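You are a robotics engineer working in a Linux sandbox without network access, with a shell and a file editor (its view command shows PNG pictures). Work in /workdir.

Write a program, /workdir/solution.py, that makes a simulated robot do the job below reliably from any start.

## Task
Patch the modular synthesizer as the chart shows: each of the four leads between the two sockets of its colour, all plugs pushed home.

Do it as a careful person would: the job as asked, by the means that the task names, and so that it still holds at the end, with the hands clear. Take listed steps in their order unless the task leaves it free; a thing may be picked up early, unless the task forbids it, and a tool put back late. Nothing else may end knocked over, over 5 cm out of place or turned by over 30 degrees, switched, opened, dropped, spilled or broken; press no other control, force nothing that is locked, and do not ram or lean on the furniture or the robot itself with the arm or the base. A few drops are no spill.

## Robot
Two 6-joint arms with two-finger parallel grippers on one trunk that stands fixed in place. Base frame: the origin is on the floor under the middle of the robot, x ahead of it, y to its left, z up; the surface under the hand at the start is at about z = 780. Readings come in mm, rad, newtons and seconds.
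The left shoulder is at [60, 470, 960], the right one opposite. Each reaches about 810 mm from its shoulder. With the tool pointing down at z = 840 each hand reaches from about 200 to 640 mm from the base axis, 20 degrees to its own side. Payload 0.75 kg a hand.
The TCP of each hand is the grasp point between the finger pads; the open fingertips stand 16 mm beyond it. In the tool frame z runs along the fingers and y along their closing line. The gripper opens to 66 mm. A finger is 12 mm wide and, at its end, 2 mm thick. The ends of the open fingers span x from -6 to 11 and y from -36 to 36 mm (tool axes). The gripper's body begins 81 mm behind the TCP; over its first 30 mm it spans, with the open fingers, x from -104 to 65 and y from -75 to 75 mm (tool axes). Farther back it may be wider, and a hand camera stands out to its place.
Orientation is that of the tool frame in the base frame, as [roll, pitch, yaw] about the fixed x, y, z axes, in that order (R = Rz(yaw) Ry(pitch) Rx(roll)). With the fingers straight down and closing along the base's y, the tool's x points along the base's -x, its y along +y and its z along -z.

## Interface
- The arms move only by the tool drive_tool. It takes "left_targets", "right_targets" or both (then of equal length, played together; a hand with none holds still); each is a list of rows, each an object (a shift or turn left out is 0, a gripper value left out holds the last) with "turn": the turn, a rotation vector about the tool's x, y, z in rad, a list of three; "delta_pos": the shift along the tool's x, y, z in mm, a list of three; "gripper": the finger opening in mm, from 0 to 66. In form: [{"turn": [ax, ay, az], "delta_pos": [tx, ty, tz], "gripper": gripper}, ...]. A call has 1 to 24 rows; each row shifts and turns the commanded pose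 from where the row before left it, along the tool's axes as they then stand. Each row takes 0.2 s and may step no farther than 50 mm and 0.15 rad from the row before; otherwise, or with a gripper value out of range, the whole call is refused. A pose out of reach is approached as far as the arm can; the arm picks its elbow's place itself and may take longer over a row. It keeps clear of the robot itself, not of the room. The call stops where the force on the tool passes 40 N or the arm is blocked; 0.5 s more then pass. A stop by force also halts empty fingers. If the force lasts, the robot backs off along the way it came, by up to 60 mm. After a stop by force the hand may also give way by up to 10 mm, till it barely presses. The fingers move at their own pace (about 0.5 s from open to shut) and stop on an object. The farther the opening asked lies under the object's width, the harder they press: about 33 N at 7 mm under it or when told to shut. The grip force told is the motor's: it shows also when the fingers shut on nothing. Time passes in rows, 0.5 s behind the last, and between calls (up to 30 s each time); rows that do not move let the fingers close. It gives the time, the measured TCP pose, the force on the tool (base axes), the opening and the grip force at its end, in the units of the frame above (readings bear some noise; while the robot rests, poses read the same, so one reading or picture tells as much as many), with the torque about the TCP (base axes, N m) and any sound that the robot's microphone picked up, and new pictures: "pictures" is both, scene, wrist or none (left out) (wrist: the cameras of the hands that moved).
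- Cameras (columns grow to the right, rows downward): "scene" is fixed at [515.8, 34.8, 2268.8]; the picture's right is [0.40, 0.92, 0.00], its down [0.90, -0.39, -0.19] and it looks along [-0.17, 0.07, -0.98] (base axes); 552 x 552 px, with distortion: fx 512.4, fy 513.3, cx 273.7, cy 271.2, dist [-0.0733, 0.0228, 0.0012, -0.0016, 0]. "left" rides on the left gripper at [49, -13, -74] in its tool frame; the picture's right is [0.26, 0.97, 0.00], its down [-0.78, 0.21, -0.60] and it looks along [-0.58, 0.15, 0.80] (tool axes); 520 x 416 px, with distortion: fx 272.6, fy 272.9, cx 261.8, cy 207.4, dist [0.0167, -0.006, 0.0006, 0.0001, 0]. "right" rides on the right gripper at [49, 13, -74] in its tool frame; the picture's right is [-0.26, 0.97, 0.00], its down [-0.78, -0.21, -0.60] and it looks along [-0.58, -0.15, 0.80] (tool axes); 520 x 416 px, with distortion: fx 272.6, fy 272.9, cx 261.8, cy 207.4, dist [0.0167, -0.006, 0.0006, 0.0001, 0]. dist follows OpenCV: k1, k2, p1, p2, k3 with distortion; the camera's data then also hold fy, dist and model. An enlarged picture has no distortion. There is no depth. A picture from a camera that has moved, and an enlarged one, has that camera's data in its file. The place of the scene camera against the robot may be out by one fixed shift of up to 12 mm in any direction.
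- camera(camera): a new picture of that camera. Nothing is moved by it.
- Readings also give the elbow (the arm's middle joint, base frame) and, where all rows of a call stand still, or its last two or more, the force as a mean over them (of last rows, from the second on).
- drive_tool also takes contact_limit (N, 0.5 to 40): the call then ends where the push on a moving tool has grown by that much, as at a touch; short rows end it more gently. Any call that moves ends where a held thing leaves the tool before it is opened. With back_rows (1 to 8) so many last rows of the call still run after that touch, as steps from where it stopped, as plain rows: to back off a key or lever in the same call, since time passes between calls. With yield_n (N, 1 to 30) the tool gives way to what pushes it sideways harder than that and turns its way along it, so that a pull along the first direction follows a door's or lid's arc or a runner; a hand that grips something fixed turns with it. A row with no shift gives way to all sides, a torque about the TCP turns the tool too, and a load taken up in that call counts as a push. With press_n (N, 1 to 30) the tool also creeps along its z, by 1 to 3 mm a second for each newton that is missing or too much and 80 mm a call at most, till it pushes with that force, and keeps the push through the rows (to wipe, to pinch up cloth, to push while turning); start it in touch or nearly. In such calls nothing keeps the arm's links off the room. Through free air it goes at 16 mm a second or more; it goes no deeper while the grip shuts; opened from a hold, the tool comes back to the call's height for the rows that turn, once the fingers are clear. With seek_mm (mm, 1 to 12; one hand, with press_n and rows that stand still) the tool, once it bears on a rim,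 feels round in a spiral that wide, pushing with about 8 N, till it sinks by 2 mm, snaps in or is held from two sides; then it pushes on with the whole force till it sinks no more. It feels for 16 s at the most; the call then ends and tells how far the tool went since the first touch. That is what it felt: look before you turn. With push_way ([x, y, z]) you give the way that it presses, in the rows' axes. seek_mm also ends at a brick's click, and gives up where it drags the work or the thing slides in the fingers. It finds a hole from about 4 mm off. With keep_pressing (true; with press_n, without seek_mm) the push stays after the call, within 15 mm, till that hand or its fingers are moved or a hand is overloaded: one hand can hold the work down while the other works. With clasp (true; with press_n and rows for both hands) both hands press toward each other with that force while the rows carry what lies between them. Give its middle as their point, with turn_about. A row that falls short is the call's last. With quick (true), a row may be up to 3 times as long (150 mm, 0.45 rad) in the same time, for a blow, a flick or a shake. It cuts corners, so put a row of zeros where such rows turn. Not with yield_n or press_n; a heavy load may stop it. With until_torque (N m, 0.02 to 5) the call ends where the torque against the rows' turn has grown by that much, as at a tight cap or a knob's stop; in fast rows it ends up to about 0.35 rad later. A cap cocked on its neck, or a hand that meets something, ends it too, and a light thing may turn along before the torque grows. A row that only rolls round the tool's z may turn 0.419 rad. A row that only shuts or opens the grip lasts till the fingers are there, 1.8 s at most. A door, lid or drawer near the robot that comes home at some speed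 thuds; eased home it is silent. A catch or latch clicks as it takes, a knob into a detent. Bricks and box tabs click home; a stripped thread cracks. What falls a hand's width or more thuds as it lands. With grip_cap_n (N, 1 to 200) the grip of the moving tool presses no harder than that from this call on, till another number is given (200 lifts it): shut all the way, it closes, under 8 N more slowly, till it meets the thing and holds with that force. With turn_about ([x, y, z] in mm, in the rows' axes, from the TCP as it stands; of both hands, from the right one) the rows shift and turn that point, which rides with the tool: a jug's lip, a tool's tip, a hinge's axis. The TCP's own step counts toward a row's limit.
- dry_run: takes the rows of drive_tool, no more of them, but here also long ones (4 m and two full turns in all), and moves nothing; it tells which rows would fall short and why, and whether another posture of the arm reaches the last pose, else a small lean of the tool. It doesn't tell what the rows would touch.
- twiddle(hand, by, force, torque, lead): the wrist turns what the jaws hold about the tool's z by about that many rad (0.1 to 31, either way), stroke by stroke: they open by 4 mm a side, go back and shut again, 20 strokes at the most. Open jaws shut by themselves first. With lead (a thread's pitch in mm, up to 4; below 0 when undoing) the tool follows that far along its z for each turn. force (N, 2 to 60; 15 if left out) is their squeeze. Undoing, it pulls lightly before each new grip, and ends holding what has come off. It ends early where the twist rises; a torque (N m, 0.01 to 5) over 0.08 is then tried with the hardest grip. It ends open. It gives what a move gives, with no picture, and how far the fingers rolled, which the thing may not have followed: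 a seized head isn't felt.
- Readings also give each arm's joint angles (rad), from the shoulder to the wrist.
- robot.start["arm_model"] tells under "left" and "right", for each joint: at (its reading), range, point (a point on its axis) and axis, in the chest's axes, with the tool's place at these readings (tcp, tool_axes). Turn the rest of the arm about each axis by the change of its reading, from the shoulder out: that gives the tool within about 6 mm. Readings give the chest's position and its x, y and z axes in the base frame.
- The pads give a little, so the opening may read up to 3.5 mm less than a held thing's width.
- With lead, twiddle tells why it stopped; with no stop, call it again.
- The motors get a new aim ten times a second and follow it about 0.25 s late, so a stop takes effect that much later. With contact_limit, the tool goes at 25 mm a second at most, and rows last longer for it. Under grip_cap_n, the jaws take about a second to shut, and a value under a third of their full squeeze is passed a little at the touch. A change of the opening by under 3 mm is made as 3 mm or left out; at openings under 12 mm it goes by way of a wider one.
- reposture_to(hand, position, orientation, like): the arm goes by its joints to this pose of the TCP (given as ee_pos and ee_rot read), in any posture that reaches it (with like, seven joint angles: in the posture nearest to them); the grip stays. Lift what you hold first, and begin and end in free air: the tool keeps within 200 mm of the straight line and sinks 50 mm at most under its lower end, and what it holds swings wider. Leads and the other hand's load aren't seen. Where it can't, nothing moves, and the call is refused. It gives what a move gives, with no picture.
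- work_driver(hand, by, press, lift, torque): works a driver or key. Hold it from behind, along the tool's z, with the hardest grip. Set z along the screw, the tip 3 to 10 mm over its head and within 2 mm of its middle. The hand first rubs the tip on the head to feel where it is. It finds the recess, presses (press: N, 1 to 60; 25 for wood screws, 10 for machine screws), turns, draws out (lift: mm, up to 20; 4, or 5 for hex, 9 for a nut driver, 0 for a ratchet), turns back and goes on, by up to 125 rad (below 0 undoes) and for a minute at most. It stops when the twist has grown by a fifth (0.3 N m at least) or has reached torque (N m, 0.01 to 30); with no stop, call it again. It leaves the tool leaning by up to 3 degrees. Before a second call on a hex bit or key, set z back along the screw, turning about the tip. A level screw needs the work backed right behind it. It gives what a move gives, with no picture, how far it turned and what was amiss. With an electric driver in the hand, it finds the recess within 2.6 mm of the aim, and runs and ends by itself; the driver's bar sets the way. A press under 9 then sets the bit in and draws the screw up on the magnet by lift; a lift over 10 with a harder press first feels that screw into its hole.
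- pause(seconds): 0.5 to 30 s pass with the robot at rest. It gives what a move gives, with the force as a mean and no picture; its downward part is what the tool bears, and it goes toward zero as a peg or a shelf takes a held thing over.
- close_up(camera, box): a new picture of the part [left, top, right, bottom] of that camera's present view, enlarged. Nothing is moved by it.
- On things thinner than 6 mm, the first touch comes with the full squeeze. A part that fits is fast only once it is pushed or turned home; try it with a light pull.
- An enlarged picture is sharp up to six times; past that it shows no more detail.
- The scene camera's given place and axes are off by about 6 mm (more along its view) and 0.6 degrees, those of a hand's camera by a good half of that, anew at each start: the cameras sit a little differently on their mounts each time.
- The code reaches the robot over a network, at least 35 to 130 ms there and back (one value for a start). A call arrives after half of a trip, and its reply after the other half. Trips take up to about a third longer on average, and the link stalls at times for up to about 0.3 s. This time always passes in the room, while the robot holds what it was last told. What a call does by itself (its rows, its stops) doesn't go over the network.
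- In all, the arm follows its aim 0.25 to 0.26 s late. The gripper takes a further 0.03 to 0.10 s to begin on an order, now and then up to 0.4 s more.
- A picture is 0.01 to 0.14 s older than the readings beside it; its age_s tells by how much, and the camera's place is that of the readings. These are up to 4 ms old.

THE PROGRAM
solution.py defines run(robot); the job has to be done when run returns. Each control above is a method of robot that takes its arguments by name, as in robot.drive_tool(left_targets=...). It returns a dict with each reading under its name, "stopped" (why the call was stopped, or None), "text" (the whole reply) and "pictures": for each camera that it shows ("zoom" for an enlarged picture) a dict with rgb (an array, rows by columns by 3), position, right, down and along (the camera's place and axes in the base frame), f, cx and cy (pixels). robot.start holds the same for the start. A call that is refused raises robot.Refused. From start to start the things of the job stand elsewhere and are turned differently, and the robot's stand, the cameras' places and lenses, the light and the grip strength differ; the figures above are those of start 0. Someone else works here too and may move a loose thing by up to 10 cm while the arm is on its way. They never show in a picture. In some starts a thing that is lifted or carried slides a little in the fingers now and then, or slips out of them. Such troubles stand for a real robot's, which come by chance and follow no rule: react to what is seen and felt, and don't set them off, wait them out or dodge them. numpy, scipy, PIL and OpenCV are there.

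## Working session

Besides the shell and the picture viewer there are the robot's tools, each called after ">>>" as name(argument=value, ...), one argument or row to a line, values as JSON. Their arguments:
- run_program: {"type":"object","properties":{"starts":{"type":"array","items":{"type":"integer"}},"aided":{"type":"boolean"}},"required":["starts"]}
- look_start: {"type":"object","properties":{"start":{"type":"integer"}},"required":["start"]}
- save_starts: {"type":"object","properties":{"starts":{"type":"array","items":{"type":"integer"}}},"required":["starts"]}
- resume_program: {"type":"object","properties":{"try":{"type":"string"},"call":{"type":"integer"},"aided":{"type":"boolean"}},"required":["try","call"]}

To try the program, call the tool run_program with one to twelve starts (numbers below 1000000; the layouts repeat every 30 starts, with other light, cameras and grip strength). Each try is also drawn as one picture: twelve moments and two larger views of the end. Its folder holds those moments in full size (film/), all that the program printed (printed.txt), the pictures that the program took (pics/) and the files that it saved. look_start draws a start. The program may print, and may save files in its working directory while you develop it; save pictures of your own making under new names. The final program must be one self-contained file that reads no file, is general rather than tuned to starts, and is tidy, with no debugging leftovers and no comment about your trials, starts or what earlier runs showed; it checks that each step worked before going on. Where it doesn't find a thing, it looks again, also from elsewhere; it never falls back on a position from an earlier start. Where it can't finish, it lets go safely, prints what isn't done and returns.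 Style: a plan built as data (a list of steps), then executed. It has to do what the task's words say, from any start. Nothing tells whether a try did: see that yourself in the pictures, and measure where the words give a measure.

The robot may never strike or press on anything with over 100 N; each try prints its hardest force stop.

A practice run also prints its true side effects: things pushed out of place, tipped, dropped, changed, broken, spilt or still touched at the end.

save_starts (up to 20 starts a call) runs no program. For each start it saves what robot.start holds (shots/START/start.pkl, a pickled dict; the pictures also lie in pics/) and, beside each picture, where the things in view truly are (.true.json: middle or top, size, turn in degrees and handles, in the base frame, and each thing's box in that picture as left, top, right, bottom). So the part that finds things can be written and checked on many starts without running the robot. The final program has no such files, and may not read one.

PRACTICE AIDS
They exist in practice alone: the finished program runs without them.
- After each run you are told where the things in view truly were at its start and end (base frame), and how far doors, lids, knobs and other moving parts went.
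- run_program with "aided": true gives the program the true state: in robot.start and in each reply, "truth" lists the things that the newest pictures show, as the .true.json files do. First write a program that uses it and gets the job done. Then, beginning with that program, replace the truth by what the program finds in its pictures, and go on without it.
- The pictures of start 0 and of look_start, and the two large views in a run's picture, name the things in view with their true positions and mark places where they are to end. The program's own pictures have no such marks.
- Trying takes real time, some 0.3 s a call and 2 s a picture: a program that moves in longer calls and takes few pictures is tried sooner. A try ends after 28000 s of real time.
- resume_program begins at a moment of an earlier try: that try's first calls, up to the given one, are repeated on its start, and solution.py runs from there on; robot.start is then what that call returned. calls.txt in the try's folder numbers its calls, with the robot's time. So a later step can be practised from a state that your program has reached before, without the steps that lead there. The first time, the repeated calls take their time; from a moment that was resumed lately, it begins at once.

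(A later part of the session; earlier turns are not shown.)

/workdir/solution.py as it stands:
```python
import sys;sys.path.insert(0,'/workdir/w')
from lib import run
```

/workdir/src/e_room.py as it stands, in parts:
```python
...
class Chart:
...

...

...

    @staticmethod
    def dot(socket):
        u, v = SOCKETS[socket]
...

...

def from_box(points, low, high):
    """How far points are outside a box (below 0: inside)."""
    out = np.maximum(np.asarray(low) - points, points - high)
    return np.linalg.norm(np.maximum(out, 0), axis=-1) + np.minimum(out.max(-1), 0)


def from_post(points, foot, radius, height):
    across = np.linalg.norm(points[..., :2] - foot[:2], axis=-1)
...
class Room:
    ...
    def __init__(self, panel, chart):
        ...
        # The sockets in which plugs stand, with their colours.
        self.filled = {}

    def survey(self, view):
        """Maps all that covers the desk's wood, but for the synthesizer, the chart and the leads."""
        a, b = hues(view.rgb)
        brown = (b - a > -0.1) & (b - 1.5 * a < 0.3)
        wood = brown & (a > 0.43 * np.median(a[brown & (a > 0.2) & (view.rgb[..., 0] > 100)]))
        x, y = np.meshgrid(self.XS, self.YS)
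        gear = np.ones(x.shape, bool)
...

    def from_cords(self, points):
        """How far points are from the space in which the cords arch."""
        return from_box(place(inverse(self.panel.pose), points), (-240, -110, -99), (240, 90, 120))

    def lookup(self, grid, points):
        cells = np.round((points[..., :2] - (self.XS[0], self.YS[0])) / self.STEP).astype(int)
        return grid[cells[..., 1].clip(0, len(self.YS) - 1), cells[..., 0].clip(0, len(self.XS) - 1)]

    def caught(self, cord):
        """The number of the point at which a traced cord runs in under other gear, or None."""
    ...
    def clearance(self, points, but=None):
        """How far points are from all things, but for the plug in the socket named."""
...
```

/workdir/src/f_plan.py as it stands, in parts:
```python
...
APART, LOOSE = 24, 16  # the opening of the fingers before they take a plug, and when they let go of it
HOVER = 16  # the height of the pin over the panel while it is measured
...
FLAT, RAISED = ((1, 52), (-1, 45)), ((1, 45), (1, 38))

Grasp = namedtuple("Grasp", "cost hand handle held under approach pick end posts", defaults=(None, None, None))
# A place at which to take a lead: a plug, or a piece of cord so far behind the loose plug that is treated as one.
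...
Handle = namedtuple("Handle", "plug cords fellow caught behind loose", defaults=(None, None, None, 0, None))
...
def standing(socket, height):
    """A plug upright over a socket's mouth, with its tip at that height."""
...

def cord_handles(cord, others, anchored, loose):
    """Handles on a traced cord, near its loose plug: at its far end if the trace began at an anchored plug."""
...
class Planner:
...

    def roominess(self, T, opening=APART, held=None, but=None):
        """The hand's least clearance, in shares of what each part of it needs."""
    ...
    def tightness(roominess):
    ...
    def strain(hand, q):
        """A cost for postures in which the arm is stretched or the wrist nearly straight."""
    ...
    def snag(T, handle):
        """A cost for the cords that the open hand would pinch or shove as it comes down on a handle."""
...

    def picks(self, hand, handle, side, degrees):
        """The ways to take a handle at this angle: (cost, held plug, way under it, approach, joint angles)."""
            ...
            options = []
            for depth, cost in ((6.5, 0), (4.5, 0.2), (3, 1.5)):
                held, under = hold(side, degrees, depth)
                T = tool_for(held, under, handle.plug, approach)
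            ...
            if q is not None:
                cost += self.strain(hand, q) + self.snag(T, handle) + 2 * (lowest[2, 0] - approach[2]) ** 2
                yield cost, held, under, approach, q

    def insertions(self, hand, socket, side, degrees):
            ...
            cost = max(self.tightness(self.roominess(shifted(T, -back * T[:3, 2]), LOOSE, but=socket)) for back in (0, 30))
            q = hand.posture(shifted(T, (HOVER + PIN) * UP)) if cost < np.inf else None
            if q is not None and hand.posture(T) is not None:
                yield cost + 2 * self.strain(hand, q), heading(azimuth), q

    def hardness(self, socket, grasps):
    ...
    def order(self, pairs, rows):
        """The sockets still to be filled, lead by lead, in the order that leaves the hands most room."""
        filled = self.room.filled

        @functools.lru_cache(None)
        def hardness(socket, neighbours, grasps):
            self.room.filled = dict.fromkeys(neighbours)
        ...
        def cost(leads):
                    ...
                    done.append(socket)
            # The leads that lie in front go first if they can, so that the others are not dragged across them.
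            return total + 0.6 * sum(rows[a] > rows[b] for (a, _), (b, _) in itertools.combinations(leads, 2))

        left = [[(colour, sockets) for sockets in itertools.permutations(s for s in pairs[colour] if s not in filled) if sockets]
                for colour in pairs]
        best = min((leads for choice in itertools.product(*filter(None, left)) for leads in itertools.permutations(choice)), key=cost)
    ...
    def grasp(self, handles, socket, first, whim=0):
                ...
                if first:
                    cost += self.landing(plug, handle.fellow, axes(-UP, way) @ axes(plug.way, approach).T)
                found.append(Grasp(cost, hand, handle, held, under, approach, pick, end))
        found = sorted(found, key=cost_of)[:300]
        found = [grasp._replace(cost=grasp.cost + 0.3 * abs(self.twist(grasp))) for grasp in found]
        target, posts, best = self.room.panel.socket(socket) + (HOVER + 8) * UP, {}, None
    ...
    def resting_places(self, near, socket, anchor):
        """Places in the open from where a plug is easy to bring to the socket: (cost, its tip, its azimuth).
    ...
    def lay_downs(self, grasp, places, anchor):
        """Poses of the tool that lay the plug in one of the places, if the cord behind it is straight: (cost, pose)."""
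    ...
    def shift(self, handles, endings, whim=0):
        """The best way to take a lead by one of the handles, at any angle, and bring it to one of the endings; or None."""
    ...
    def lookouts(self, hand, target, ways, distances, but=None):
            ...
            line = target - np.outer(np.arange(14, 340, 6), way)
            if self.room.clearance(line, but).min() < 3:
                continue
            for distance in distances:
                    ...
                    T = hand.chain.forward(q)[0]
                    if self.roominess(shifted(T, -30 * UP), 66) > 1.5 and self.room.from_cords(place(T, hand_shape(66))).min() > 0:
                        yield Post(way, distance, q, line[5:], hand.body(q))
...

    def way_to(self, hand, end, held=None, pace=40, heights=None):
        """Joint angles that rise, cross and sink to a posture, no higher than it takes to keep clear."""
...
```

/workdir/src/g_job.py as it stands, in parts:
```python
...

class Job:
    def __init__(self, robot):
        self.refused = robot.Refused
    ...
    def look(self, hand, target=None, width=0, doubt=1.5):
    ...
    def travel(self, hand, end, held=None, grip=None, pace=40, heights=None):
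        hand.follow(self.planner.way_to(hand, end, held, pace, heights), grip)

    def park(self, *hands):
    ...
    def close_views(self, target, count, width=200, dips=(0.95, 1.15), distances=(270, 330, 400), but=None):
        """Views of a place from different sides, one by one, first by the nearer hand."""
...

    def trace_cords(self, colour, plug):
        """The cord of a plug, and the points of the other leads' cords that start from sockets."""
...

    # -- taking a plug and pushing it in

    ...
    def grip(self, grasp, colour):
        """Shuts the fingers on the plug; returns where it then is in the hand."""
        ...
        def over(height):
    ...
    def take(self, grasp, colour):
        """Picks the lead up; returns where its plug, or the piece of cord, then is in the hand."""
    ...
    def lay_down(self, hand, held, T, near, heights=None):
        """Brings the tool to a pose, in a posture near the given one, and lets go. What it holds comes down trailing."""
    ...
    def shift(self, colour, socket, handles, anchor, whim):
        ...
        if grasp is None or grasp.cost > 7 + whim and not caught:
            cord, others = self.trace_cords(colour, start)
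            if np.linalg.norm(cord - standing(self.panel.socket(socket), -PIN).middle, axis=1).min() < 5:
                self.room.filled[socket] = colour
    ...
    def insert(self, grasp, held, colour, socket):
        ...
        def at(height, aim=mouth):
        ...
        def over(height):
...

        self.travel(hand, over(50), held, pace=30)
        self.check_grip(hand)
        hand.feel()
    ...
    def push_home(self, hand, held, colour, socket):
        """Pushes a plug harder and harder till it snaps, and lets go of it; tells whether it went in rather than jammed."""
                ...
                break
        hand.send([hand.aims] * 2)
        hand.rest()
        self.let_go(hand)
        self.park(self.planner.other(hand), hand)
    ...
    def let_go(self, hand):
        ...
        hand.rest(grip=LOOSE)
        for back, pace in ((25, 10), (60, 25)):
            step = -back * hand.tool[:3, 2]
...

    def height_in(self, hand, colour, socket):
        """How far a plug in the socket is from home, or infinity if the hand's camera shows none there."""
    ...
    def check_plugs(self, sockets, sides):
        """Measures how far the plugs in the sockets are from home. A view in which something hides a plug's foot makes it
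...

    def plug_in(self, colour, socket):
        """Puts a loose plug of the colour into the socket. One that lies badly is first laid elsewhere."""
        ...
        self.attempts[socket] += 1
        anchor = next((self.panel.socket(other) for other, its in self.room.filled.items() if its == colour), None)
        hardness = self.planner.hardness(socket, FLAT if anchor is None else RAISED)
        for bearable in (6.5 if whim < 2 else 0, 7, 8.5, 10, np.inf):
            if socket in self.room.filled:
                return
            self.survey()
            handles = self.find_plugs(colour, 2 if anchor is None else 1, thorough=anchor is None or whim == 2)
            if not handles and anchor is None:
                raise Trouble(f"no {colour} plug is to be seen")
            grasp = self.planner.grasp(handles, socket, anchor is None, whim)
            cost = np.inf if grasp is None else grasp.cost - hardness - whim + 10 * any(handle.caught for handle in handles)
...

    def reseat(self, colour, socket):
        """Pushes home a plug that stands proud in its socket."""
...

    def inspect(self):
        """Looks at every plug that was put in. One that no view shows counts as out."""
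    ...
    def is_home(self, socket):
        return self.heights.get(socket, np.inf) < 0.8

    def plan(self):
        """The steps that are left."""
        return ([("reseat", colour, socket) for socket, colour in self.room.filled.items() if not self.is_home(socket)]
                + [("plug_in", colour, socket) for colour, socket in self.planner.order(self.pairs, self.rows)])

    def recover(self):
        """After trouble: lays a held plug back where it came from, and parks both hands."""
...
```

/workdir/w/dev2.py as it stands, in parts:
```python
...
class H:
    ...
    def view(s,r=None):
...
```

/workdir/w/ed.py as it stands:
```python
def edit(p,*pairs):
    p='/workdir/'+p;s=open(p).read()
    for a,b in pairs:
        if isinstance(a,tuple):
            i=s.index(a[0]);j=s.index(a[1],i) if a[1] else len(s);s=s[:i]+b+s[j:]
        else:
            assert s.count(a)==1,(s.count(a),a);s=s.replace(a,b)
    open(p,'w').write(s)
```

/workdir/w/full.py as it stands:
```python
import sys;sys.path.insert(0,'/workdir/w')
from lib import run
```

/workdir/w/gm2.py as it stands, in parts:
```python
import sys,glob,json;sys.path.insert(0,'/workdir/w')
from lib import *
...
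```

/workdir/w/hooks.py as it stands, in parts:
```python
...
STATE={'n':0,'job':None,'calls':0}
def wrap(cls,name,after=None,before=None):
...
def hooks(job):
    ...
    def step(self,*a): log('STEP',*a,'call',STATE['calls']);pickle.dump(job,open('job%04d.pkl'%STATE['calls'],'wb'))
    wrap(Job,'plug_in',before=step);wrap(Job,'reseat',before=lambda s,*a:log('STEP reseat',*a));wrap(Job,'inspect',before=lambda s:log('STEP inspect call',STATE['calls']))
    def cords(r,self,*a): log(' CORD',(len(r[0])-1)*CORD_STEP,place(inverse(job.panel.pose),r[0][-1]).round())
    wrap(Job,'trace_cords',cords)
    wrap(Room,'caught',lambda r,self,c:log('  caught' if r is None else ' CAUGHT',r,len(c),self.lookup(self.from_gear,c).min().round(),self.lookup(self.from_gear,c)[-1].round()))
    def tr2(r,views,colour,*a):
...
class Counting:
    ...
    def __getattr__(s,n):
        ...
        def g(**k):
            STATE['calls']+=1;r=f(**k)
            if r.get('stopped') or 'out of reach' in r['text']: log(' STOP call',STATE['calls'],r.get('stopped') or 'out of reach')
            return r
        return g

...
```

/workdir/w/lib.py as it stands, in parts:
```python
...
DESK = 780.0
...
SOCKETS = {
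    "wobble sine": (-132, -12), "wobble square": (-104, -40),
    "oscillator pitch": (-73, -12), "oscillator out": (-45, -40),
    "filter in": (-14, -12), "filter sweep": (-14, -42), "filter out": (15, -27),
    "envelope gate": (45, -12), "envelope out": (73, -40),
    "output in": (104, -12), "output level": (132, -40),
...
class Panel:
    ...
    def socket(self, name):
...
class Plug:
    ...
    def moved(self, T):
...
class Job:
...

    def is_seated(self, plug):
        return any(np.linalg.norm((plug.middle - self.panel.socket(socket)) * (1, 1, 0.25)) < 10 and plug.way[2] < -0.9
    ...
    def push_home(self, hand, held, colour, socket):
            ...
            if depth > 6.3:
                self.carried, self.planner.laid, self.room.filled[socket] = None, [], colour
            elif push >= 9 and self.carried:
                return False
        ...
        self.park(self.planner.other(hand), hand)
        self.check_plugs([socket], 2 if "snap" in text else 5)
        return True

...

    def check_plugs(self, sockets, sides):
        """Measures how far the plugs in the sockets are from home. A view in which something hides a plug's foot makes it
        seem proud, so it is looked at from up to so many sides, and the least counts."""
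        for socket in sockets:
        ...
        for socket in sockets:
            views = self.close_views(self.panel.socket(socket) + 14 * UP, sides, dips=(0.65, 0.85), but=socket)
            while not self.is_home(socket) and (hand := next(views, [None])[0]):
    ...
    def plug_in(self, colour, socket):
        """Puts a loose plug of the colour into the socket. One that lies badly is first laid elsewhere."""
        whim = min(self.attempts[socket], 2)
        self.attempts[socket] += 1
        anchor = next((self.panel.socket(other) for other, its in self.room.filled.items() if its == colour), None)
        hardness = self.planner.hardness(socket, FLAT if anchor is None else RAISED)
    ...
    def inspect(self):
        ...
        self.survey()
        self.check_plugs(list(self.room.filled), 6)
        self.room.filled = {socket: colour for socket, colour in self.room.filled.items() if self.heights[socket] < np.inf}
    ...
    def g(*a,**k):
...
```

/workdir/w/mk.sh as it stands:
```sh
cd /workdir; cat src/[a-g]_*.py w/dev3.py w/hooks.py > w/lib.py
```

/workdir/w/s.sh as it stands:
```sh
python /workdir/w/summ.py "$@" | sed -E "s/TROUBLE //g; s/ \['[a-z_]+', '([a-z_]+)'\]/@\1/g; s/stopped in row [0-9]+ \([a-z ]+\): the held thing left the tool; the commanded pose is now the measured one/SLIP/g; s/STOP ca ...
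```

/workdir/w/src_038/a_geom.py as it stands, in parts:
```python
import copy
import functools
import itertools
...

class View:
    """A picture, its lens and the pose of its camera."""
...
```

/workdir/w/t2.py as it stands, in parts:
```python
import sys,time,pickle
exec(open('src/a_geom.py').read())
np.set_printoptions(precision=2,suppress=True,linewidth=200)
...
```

```bash
cd /workdir/w; cat > /tmp/e1.py <<'E'
import sys;sys.path.insert(0,'/workdir/w')
from ed import edit
edit('src/e_room.py',
(('        brown = (b - a','        x, y = np.meshgrid(self.XS'),
'''        brown, glare = (b - a > -0.1) & (b - 1.5 * a < 0.22), view.rgb[..., 0] > 251
        wood = brown & (glare | (a > 0.43 * np.median(a[brown & (a > 0.2) & (view.rgb[..., 0] > 100)])))
'''),
('''        self.filled = {}
''','''        self.filled = {}
        # Points along the cords that start from those plugs, but for the lead in hand.
        self.cords = np.empty((0, 3))
'''),
(('    def from_cords(self, points):','    def lookup('),
'''    def from_cords(self, points):
        return cKDTree(self.cords).query(points)[0]

    def from_arches(self, points):
        """How far points are from the space in which cords arch."""
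        space = from_box(place(inverse(self.panel.pose), points), (-240, -110, -99), (240, 90, 120))
        return np.minimum(space, self.from_cords(points) - 22)

'''),
(('def from_box(points, low, high):','def from_post('),''))
edit('src/a_geom.py',
('''class View:''','''def from_box(points, low, high):
    """How far points are outside a box (below 0: inside)."""
    out = np.maximum(np.asarray(low) - points, points - high)
    return np.linalg.norm(np.maximum(out, 0), axis=-1) + np.minimum(out.max(-1), 0)


class View:'''))
edit('src/c_hand.py',
('''@functools.lru_cache(None)
def hand_shape''','''def from_hand(points, opening):
    """How far points (tool axes) are from the hand."""
    low, high, thick = finger_size(np.maximum(FINGER_END - points[..., 2], 0))
    out = opening / 2 + thick
    fingers = np.stack([low, -out, 0 * low - 72], -1), np.stack([high, out, 0 * low + FINGER_END], -1)
    return np.min([from_box(points, *box) for box in (fingers, *HAND_BOXES)], axis=0)


@functools.lru_cache(None)
def hand_shape'''))
edit('src/d_plug.py',
('''    @staticmethod
    def likeliest(''','''    def distance(self, points):
        places = np.clip(MIDDLE - (points - self.middle) @ self.way, 0, LENGTH)
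        return np.linalg.norm(points - self.at(places), axis=-1) - RADIUS

    @staticmethod
    def likeliest('''))
edit('src/f_plan.py',
(('    def roominess(self, T,','    @staticmethod\n    def tightness'),
'''    def roominess(self, T, opening=APART, held=None, but=None, spare=0):
        """The hand's least clearance, less so much to spare, in shares of what each part of it needs."""
        points = hand_shape(opening)
        needed = np.clip(2 + 0.1 * (FINGER_END - points[:, 2]), 2, 14)
        if held is not None:
            points, needed = np.vstack([points, held.at((0, PIN, MIDDLE, LENGTH))]), np.r_[needed, 4, 8, 8, 5]
        return float(((self.room.clearance(place(T, points), but) - spare) / needed).min())

'''),
('''    def picks(self, hand, handle, side, degrees):''','''    def shove(self, poses, opening, held=None):
        """A cost for the patched cords that the hand would meet on its way through the poses, and carry along."""
        if not len(self.room.cords):
            return 0
        local = [place(inverse(T), self.room.cords) for T in poses]
        lengths = [np.linalg.norm(gap(A, B) * (1, 1, 1, 80, 80, 80)) for A, B in zip(poses, poses[1:])]
        counts = [1 + int(length / 8) for length in lengths]
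        local = np.concatenate([np.linspace(a, b, count + 1)[1:] for a, b, count in zip(local, local[1:], counts)])
        carried = 10 + np.minimum(np.cumsum(np.repeat(np.divide(lengths, counts), counts)[::-1])[::-1], 70)
        near, gaps = np.linalg.norm(local + 100 * UP, axis=2) < 175, np.full(local.shape[:2], np.inf)
        gaps[near] = np.minimum(from_hand(local[near], opening), np.inf if held is None else held.distance(local[near]))
        return float(np.sqrt((np.clip((7 - gaps) / 8, 0, 1) * carried[:, None]).max(0).sum())) / 6

    def lanes(self, T, held):
        """Straight ways in which a hand may come to hover at T, and then sink: (cost, the step back to where they begin)."""
        back, home = bearing(-T[:3, 2]), shifted(T, -(HOVER + PIN) * UP)
        yield self.shove([shifted(T, 140 * UP), home], 10, held), 34 * UP
        for turn, rise in itertools.product((0, -0.8, 0.8), (0.8, 0.15)):
            way = slope(back + turn, -rise)
            if all(self.roominess(shifted(T, length * way), 10, held, spare=spare) > 1
                   for length, spare in ((80, 9), (55, 0), (32, 0), (15, 0))):
                yield 0.3 + 0.3 * abs(turn) + self.shove([shifted(T, 140 * way), T, home], 10, held), 80 * way

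    def picks(self, hand, handle, side, degrees):'''),
('''                cost += self.strain(hand, q) + self.snag(T, handle) + 2 * (lowest[2, 0] - approach[2]) ** 2
''','''                cost += self.strain(hand, q) + self.snag(T, handle) + 0.7 * self.shove([shifted(T, 150 * UP), T], APART)
                cost += 2 * (lowest[2, 0] - approach[2]) ** 2
'''),
('''            for depth, cost in ((6.5, 0), (4.5, 0.2), (3, 1.5)):
''','''            for depth, cost in DEPTHS + (CORD_DEPTHS if handle.behind else ()):
'''),
('''Grasp = namedtuple(''','''# How far the fingers may reach past a plug's axis, and at what cost. A cord's place is less sure, so deeper is better there.
DEPTHS, CORD_DEPTHS = ((6.5, 0), (4.5, 0.2), (3, 1.5)), ((14, -1), (10, -0.6))

Grasp = namedtuple('''),
('''            q = hand.posture(shifted(T, (HOVER + PIN) * UP)) if cost < np.inf else None
            if q is not None and hand.posture(T) is not None:
                yield cost + 2 * self.strain(hand, q), heading(azimuth), q
''','''            hovering, least = shifted(T, (HOVER + PIN) * UP), np.inf
            q = hand.posture(hovering) if cost < np.inf else None
            if q is not None and hand.posture(T) is not None:
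                for lane, _ in self.lanes(hovering, held):
                    least = min(least, lane)
                    if least < 0.6:
                        break
                yield cost + 2 * self.strain(hand, q) + least, heading(azimuth), q
'''),
('''            # The leads that lie in front go first if they can, so that the others are not dragged across them.
            return total + 0.6 * sum(rows[a] > rows[b] for (a, _), (b, _) in itertools.combinations(leads, 2))
''','''            # The leads that lie in front go first if they can, so that the others are not dragged across them.
            # So do those that go to the middle of the panel, so that no hand has to reach past an arch.
            return total + sum(0.6 * (rows[a] > rows[b]) + 2.5 * (middles[a] / middles[b] > 1)
                               for (a, _), (b, _) in itertools.combinations(leads, 2))
'''),
('''        filled = self.room.filled

''','''        filled = self.room.filled
        middles = {colour: np.mean([SOCKETS[socket][0] for socket in pair]) for colour, pair in pairs.items()}

'''),
('''way) @ axes(plug.way, approach).T)
''','''way) @ axes(plug.way, approach).T)
                    # A hand that comes from the side with the cord toward it sweeps the other plug against the case.
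                    cost += 5 * (side < 0) * (abs(way @ self.room.panel.pose[:3, 0]) > 0.75)
'''),
('''            if self.room.clearance(line, but).min() < 3:
''','''            if self.room.clearance(line, but).min() < 3 or but and self.room.from_cords(line).min() < 5:
'''),
('self.room.from_cords(place(T, hand_shape(66)))','self.room.from_arches(place(T, hand_shape(66)))'),
(('    def way_to(self',None),'''    def crossing(self, hand, end, point, height, detour):
        """The postures at which a way that rises, crosses and sinks again turns. A detour bends it toward the robot."""
        stops = []
        for q in (hand.joints, end):
            T = hand.chain.forward(q)[0]
            rise = DESK + height - place(T, point)[2]
            raised = (hand.chain.solve(shifted(T, rise * (UP - inward * unit(T[:3, 3] - hand.chain.shoulder))), q)
                      for inward in (0, 0.5) if rise > 5)
            stops.append(next((high for high in raised if high is not None and high[2] > 0.4), q))
        if detour:
            between = np.mean(stops, axis=0)
            R = hand.chain.forward(between)[0][:3, :3]
            middle = np.mean([place(hand.chain.forward(q)[0], point) for q in stops], axis=0)
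            stops.insert(1, hand.chain.solve(pose(R, middle - detour * self.room.panel.pose[:3, 1] - R @ point), between))
        return [q for q in stops if q is not None and q is not hand.joints and q is not end] + [end]

    def way_to(self, hand, end, held=None, pace=40, heights=None):
        """A way to a posture that is no higher or longer than it takes to keep clear: (cost, joint angles)."""
        point, opening = FINGER_END * UP if held is None else held.middle, round(hand.opening)
        other = self.other(hand)
        in_the_way = cKDTree(other.body(other.joints))
        heights = heights or ((230, 290, 350) if held is None else (0, 90, 120, 150, 190, 240))
        detours = (0, 60, 120) if held is not None and len(self.room.cords) else (0,)
        best = (np.inf, None)
        for cost, height, detour in sorted((0.1 * 2 ** k + detour / 100, height, detour)
                                           for k, height in enumerate(heights) for detour in detours):
            if cost >= best[0]:
                break
            stops = self.crossing(hand, end, point, height, detour)
            path = [q for a, b in zip([hand.joints] + stops, stops) for q in hand.route(a, b, point, pace)]
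            poses = [hand.chain.forward(q)[0] for q in path]
            cost += self.shove([hand.tool] + poses, opening, held)
            if cost < best[0]:
                ends = [place(T, point) for T in (hand.tool, poses[-1])]
                # Away from its ends, the way has to leave more room.
                spare = [min(30, 0.3 * min(np.linalg.norm(place(T, point) - p) for p in ends)) for T in poses]
                room = min((min(self.roominess(shifted(T, -more * UP), opening, held), in_the_way.query(hand.body(q))[0].min() / 50)
                            for q, T, more in zip(path, poses, spare) if more > 3), default=np.inf)
                best = min(best, (cost + 12 * max(0, 1.1 - room), path), key=cost_of)
        return best

    def way_in(self, hand, end, held):
        """The best way to bring a held plug to hover at a posture, up to where its last, straight lane begins."""
        T, best = hand.chain.forward(end)[0], (np.inf, [end])
        for lane, step in sorted(self.lanes(T, held), key=cost_of):
            start = hand.chain.solve(shifted(T, step), end) if lane + 0.3 < best[0] else None
            if start is not None:
                cost, path = self.way_to(hand, start, held, 30)
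                best = min(best, (lane + cost, path), key=cost_of)
        return best[1]

    def way_out(self, T):
        """The best step to take an open hand out from between the cords."""
        back = bearing(-T[:3, 2])
        ways = [(0, -T[:3, 2]), (0.5, UP)] + [(0.5, slope(back + turn, -rise)) for turn in (0, -0.8, 0.8) for rise in (0.8, 0.15)]
        return 60 * min(ways, key=lambda way: way[0] + self.shove([T, shifted(T, 110 * way[1])], LOOSE) + max(
            self.tightness(self.roominess(shifted(T, length * way[1]), LOOSE)) for length in (20, 40, 60)))[1]
'''))
edit('src/g_job.py',
('hand.follow(self.planner.way_to(hand, end, held, pace, heights), grip)','hand.follow(self.planner.way_to(hand, end, held, pace, heights)[1], grip)'),
(('    def trace_cords(self','    # -- taking a plug'),
'''    def cord_views(self, target):
        self.park()
        return [self.scene.look(target, 560)] + [view for _, view in self.close_views(target, 4, 560, distances=(400, 330, 270))]

    def map_cords(self, but):
        """Traces the cords that start from sockets, but for the one of this colour."""
        plugs = [(colour, standing(self.panel.socket(socket), -PIN)) for socket, colour in self.room.filled.items() if colour != but]
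        views = self.cord_views(self.panel.pose[:3, 3] + 70 * UP) if plugs else []
        self.room.cords = np.empty((0, 3))
        for colour, plug in plugs:
            if self.room.from_cords(plug.middle) > 6:
                self.room.cords = np.vstack([self.room.cords, trace(views, colour, plug, self.room.solid)])

'''),
('''            cord, others = self.trace_cords(colour, start)
''','''            cord = trace(self.cord_views(start.middle + 20 * UP), colour, start, self.room.solid)
'''),
('cord_handles(cord, others, anchor','cord_handles(cord, self.room.cords, anchor'),
('''        self.travel(hand, over(50), held, pace=30)
''','''        hand.follow(self.planner.way_in(hand, over(HOVER), held))
'''),
('''        hand.send([hand.aims] * 2)
        hand.rest()
''','''        hand.edge(shifted(upright, (place(hand.tool, tip)[2] - 1) * UP), tip, max(push, 12), gain=1)
        hand.rest()
'''),
(('        for back, pace in ((25, 10), (60, 25)):','    def height_in'),
'''        if self.planner.roominess(shifted(hand.tool, -25 * hand.tool[:3, 2]), LOOSE) > 0.3:
            hand.move_by(-25 * hand.tool[:3, 2], pace=10)
        hand.move_by(self.planner.way_out(hand.tool), pace=25)

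'''),
('''        anchor = next((self.panel.socket(other) for other, its in self.room.filled.items() if its == colour), None)
        hardness = self.planner.hardness(socket, FLAT if anchor is None else RAISED)
        for bearable in (6.5 if whim < 2 else 0, 7, 8.5, 10, np.inf):
            if socket in self.room.filled:
                return
            self.survey()
''','''        for bearable in (6.5 if whim < 2 else 0, 7, 8.5, 10, np.inf):
            if socket in self.room.filled:
                return
            self.survey()
            self.map_cords(colour)
            anchor = self.anchor(colour)
            hardness = self.planner.hardness(socket, FLAT if anchor is None else RAISED)
'''),
('''    def plug_in(self, colour, socket):''','''    def anchor(self, colour):
        """The mouth of a socket that holds a plug of the colour, or None."""
        return next((self.panel.socket(socket) for socket, its in self.room.filled.items() if its == colour), None)

    def plug_in(self, colour, socket):'''),
(('    def reseat(self','    def inspect('),
'''    @contextlib.contextmanager
    def proud_plug(self, socket):
        """A handle on the plug that stands in a socket. For the time, it does not count as being in the way."""
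        self.map_cords(self.room.filled[socket])
        colour = self.room.filled.pop(socket)
        try:
            yield Handle(standing(self.panel.socket(socket), min(self.heights[socket], PIN / 2) - PIN))
        finally:
            self.room.filled[socket] = colour

    def push_again(self, colour, socket):
        with self.proud_plug(socket) as handle:
            grasp = self.planner.grasp([handle], socket, False, 1)
            if grasp is None:
                raise Trouble(f"the plug in {socket} cannot be taken")
            self.push_home(grasp.hand, self.grip(grasp, colour), colour, socket)

    def pull_out(self, colour, socket):
        with self.proud_plug(socket) as handle:
            anchor = self.anchor(colour)
            places = self.planner.resting_places(handle.plug.middle, socket, anchor)
            grasp = self.planner.shift([handle], lambda grasp: self.planner.lay_downs(grasp, places, anchor), 1)
            if grasp is None:
                raise Trouble(f"the plug in {socket} cannot be taken")
            held = self.take(grasp, colour)
        del self.room.filled[socket], self.heights[socket]
        self.lay_down(grasp.hand, held, grasp.hand.chain.forward(grasp.end)[0], grasp.end)

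    def see_home(self, colour, socket):
        """Sees to a plug that stands proud. If another push does not help, as over a trapped cord, it is put in anew."""
        def stands_proud(by):
            if socket in self.room.filled and self.heights.get(socket, np.inf) >= by:
                self.check_plugs([socket], 6)
            return socket in self.room.filled and by <= self.heights[socket] < np.inf

        if stands_proud(HOME):
            self.push_again(colour, socket)
            if stands_proud(2 * HOME):
                self.pull_out(colour, socket)
        if socket not in self.room.filled:
            self.plug_in(colour, socket)
            if stands_proud(HOME):
                raise Trouble("the plug does not go home")

'''),
('self.heights.get(socket, np.inf) < 0.8','self.heights.get(socket, np.inf) < HOME'),
(('        return ([("reseat"','    def recover'),
'''        return ([("see_home", colour, socket) for socket, colour in self.room.filled.items() if not self.is_home(socket)]
                + [(step, colour, socket) for colour, socket in self.planner.order(self.pairs, self.rows)
                   for step in ("plug_in", "see_home")])

'''),
('''class Job:
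''','''HOME = 0.8  # a plug that is seen to stand less proud than this is home


class Job:
'''))
edit('src/a_geom.py',('import copy\n','import contextlib\nimport copy\n'))
edit('w/hooks.py',
("wrap(Job,'reseat',before=lambda s,*a:log('STEP reseat',*a));","wrap(Job,'push_again',before=lambda s,*a:log('STEP reseat',*a));wrap(Job,'pull_out',before=lambda s,*a:log('STEP reseat PULL',*a));"),
("""    def cords(r,self,*a): log(' CORD',(len(r[0])-1)*CORD_STEP,place(inverse(job.panel.pose),r[0][-1]).round())
    wrap(Job,'trace_cords',cords)
""","""    wrap(sys.modules[__name__],'cord_handles',lambda r,c,*a:log(' CORD',(len(c)-1)*CORD_STEP,place(inverse(job.panel.pose),c[-1]).round()))
    wrap(Job,'map_cords',lambda r,self,*a:log('  mapped',len(self.room.cords)))
    def wayin(path,self,hand,end,held):
        P=[hand.chain.forward(q)[0] for q in path];T=hand.chain.forward(end)[0];L=place(inverse(job.panel.pose),[place(X,held.middle) for X in P])
        log(' LANE',(job.panel.pose[:3,:3].T@(P[-1]-T)[:3,3]).round().astype(int),'h%d'%(L[:,2].max()+50),'v%d'%L[:,1].min(),'shove %.1f+%.1f'%(self.shove([hand.tool]+P,9,held),self.shove([P[-1],T,shifted(T,-30*UP)],9,held)))
        pickle.dump((job,end,held,hand.side),open('fits/way%04d.pkl'%STATE['calls'],'wb'))
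    wrap(Planner,'way_in',wayin)
    wrap(Planner,'way_out',lambda r,self,T:log('  out',r.round(),'%.1f'%self.shove([T,shifted(T,r)],16)))
"""))
E
python /tmp/e1.py && sh mk.sh && cat summ.py
```

```text
import sys,re
for d in sys.argv[1:]:
    out='== '+d
    for l in open(d+'/log.txt'):
        l=re.sub(r'\s+',' ',l).replace('[ ','[').replace(' ]',']').strip();w=l.split(' ')[0]
        num=lambda t:[float(x) for x in re.findall(r'-?\d+\.?\d*',t)]
        if w=='PANEL': out+=' '+l[6:]
        elif w=='STEP': out+='\n'+re.sub(r'(\w)\w* (filter|oscillator|wobble|output|envelope) ',lambda m:m[1]+' '+m[2][:3]+'.',l[5:]).replace('call ','#')+':'
        elif w=='SURVEY': out+=' s'+l[7:]
        elif w=='FOUND': x=num(l);out+=' (%d,%d,%d>%.1f,%.1f,%.1f)'%tuple(x)
        elif w=='GRASP': m=re.search(r'cost (\S+) twist (\S+) (\w)\w+ plug (\d) (\S+) room (\S+) az (\S+)',l);out+=' %s%s %s c%s n%s az%s'%(m[3].upper(),m[4],m[5],m[1],m[6],m[7])
        elif w=='HEIGHT': out+=' h'+l.split(' ')[-1]
        elif w=='SHIFT': out+=' '+re.sub(r'\.\d*(?=[ \]])','',l.split('] [')[0])
        elif w in('NO','TROUBLE','STOP','CORD','CAUGHT'): out+=' '+l+';'
    print(out)
```

```bash
cd /workdir/w; cat > /tmp/e1.py <<'E'
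import sys;sys.path.insert(0,'/workdir/w')
from ed import edit
edit('src/g_job.py',
(('    def see_home(self','    def inspect('),
'''    def patch(self, colour, socket):
        """Puts a plug in and sees it home. One that a second push leaves proud, as over a trapped cord, is taken out again."""
        self.plug_in(colour, socket)
        if socket not in self.heights:
            self.check_plugs([socket])
        if HOME <= self.heights[socket] < np.inf:
            self.push_again(colour, socket)
        if 2 * HOME <= self.heights[socket] < np.inf:
            self.pull_out(colour, socket)
            raise Trouble("the plug did not go home, and was taken out again")

'''),
(('        return ([("see_home"','    def recover'),
'''        proud = [(colour, socket) for socket, colour in self.room.filled.items() if not self.is_home(socket)]
        return [("patch", colour, socket) for colour, socket in proud + self.planner.order(self.pairs, self.rows)]

'''),
('''        self.check_plugs([socket], 2 if "snap" in text else 5)
''',''),
('''            self.push_home(grasp.hand, self.grip(grasp, colour), colour, socket)
''','''            self.push_home(grasp.hand, self.grip(grasp, colour), colour, socket)
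        self.check_plugs([socket])
'''),
('''                self.carried, self.planner.laid, self.room.filled[socket] = None, [], colour
''','''                self.carried, self.planner.laid = None, []
                self.note_filled(colour, socket)
'''),
('''                self.room.filled[socket] = colour
                return True
''','''                self.note_filled(colour, socket)
                return True
'''),
('''    def is_seated(self, plug):''','''    def note_filled(self, colour, socket):
        self.room.filled[socket] = colour
        self.heights.pop(socket, None)

    def is_seated(self, plug):'''),
('def check_plugs(self, sockets, sides):','def check_plugs(self, sockets):'),
('from up to so many sides','from several sides if need be'),
('+ 14 * UP, sides, dips','+ 14 * UP, 6, dips'),
('self.check_plugs(list(self.room.filled), 6)','self.check_plugs(list(self.room.filled))'),
('''        whim = min(self.attempts[socket], 2)
        self.attempts[socket] += 1
''','''        whim = min(self.attempts[socket], 2)
        self.attempts[socket] += 1
'''),
('''        self.survey()
        self.check_plugs(list''','''        self.survey()
        self.map_cords(None)
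        self.check_plugs(list'''),
('''        self.map_cords(self.room.filled[socket])
''','''        self.survey()
        self.map_cords(self.room.filled[socket])
'''),
)
edit('w/summ.py',("        elif w=='HEIGHT'","        elif w=='LANE': out+=' '+l[5:].replace(' shove',' ')\n        elif w=='HEIGHT'"))
E
python /tmp/e1.py && sh mk.sh; cat > t16.py <<'E'
import sys,glob;sys.path.insert(0,'/workdir/w')
from lib import *
def arch(job,a,b,lean=(0,0,0)):
    A,B=(job.panel.socket(s)+37*UP for s in(a,b));t=np.linspace(0,1,60)[:,None];d=unit(B-A)
    return (A+B)/2-np.cos(np.pi*t)*(B-A)/2-np.sin(2*np.pi*t)*d*12+np.sin(np.pi*t)**.8*(125*UP+job.panel.pose[:3,:3]@lean)
def load(p):
    job=pickle.load(open(p,'rb'));job.room.cords=np.empty((0,3));d=os.path.dirname(p)
    v=copy.copy(job.scene.lens);v.rgb=cv2.imread(sorted(glob.glob(d+'/pics/*_scene.png'))[4])[...,::-1].copy();v.pose=job.scene.pose
    job.room.survey(v);return job
if __name__=='__main__':
    for d in sorted(glob.glob('/workdir/runs/03[38]_*')):
        job=load(sorted(glob.glob(d+'/job*.pkl'))[0]);t=time.time()
        print(d[-7:],job.panel.pose[:2,3].round(),' '.join(c[0]+'.'+s.split()[1] for c,s in job.planner.order(job.pairs,job.rows)),'%.0fs'%(time.time()-t))
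    job=load('/workdir/runs/038_start19/job0294.pkl');P=job.panel.pose;pl=job.planner
    for lean in ((0,40,0),(90,-10,-60),(0,-70,-20)):
        job.room.cords=np.vstack([arch(job,'filter in','oscillator out',lean),arch(job,'filter out','output in')])
        ps=[Plug(m,w).moved(P) for m,w in (((-209,-6,-45),(1,.2,0)),((-219,39,-45),(.94,.34,0)))]
        t=time.time();g=pl.grasp([Handle(a,None,b) for a,b in zip(ps,ps[::-1])],'filter sweep',True);T=g.hand.chain.forward(g.end)[0]
        print('grasp %.1fs'%(time.time()-t),g.cost,g.held.way,np.degrees(bearing(T[:3,2])),[(round(c,1),(P[:3,:3].T@s).round()) for c,s in pl.lanes(T,g.held)])
        h=g.hand;h.joints=h.chain.solve(shifted(h.chain.forward(g.pick)[0],35*UP),g.pick);h.opening=9.2;t=time.time()
        path=pl.way_in(h,g.end,g.held);print('way %.1fs'%(time.time()-t),pl.shove([h.chain.forward(q)[0] for q in path],9,g.held),[tuple(map(int,place(inverse(P)@h.chain.forward(q)[0],g.held.middle))) for q in path[::3]+path[-1:]],pl.way_out(shifted(T,-30*UP-25*T[:3,2])))
        h.joints=PARKED
E
cd /tmp; python /workdir/w/t16.py
```

```text
_start1 [404.  69.] y.out y.in r.in r.out g.sweep g.sine b.out b.level 7s
start10 [ 410. -145.] y.out y.in r.in r.out g.sweep g.sine b.out b.level 8s
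start11 [475. -21.] r.in r.out y.out y.in g.sweep g.sine b.out b.level 7s
_start3 [ 492. -137.] r.in r.out y.out y.in g.sweep g.sine b.out b.level 6s
_start4 [367.  56.] r.in r.out y.out y.in g.sweep g.sine b.out b.level 7s
_start6 [475. -74.] r.in r.out y.out y.in b.out b.level g.sweep g.sine 7s
_start7 [ 364. -119.] y.out y.in r.in r.out b.out b.level g.sweep g.sine 7s
_start8 [515. -93.] r.in r.out y.out y.in b.out b.level g.sweep g.sine 7s
start12 [389.  13.] r.in r.out y.out y.in g.sweep g.sine b.out b.level 7s
start13 [ 505. -130.] y.out y.in r.in r.out b.out b.level g.sweep g.sine 6s
start15 [484. -76.] y.out y.in r.in r.out g.sweep g.sine b.out b.level 7s
start16 [ 367. -146.] r.in r.out y.out y.in g.sweep g.sine b.out b.level 7s
start17 [531. -29.] y.out y.in r.in r.out g.sweep g.sine b.out b.level 5s
start18 [417. -36.] r.in r.out y.out y.in g.sweep g.sine b.out b.level 7s
start19 [503. -38.] y.out y.in r.in r.out g.sweep g.sine b.out b.level 6s
_start8 [515. -93.] r.in r.out y.out y.in b.out b.level g.sweep g.sine 7s
grasp 3.4s 1.5564120439673164 [0.79 0.   0.62] -1.0744510237250944e-05 [(0.0, array([ 0.,  0., 34.])), (0.3, array([  3., -56.,  57.])), (0.3, array([  4., -79.,  12.])), (0.5, array([-38., -41.,  57.])), (0.5, array([-54., -58.,  12.])), (0.5, array([ 42., -37.,  57.])), (0.5, array([ 60., -52.,  12.]))]
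way 0.3s 0.0 [(-219, 38, 9), (-219, 38, 40), (-182, 15, 50), (-147, -7, 60), (-115, -29, 70), (-85, -48, 79), (-59, -65, 86), (-38, -78, 92), (-23, -88, 97), (-14, -95, 99), (-11, -97, 100), (-11, -97, 100)] [-47.28   0.    36.94]
grasp 4.2s 4.981193051965931 [0.79 0.   0.62] -1.0744510237250944e-05 [(3.6, array([ 0.,  0., 34.])), (3.5, array([  3., -56.,  57.])), (3.4, array([  4., -79.,  12.])), (3.9, array([-38., -41.,  57.])), (3.8, array([-54., -58.,  12.])), (4.6, array([ 42., -37.,  57.])), (4.0, array([ 60., -52.,  12.]))]
way 0.2s 0.0 [(-219, 38, 9), (-219, 38, 40), (-182, 15, 50), (-147, -7, 60), (-115, -29, 70), (-85, -48, 79), (-59, -65, 86), (-38, -78, 92), (-23, -88, 97), (-14, -95, 99), (-11, -97, 100), (-11, -97, 100)] [-47.28   0.    36.94]
grasp 4.2s 5.367946132568382 [0.94 0.   0.34] 7.936362207258147e-06 [(8.5, array([ 0.,  0., 34.])), (1.6, array([  3., -56.,  57.])), (1.6, array([  4., -79.,  12.])), (6.8, array([-38., -41.,  57.])), (2.9, array([-54., -58.,  12.])), (2.0, array([ 42., -37.,  57.])), (1.9, array([ 60., -52.,  12.]))]
way 2.3s 0.0 [(-219, 38, 14), (-219, 38, 66), (-193, -8, 69), (-159, -74, 69), (-132, -125, 69), (-117, -154, 69), (-102, -156, 69), (-69, -143, 69), (-40, -132, 69), (-20, -124, 69), (-10, -120, 69), (-9, -120, 55), (-9, -120, 55)] [-56.38  -0.    20.52]
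```

```bash
cd /workdir/w; python - <<'E'
from ed import edit
edit('w/hooks.py',("            STATE['calls']+=1;r=f(**k)\n","            STATE['calls']+=1\n            if STATE['calls']>1350: raise RuntimeError('call cap')\n            r=f(**k)\n"))
E
sh mk.sh; cp full.py ../solution.py; cp -r ../src src_039
```

```text
(no output)
```

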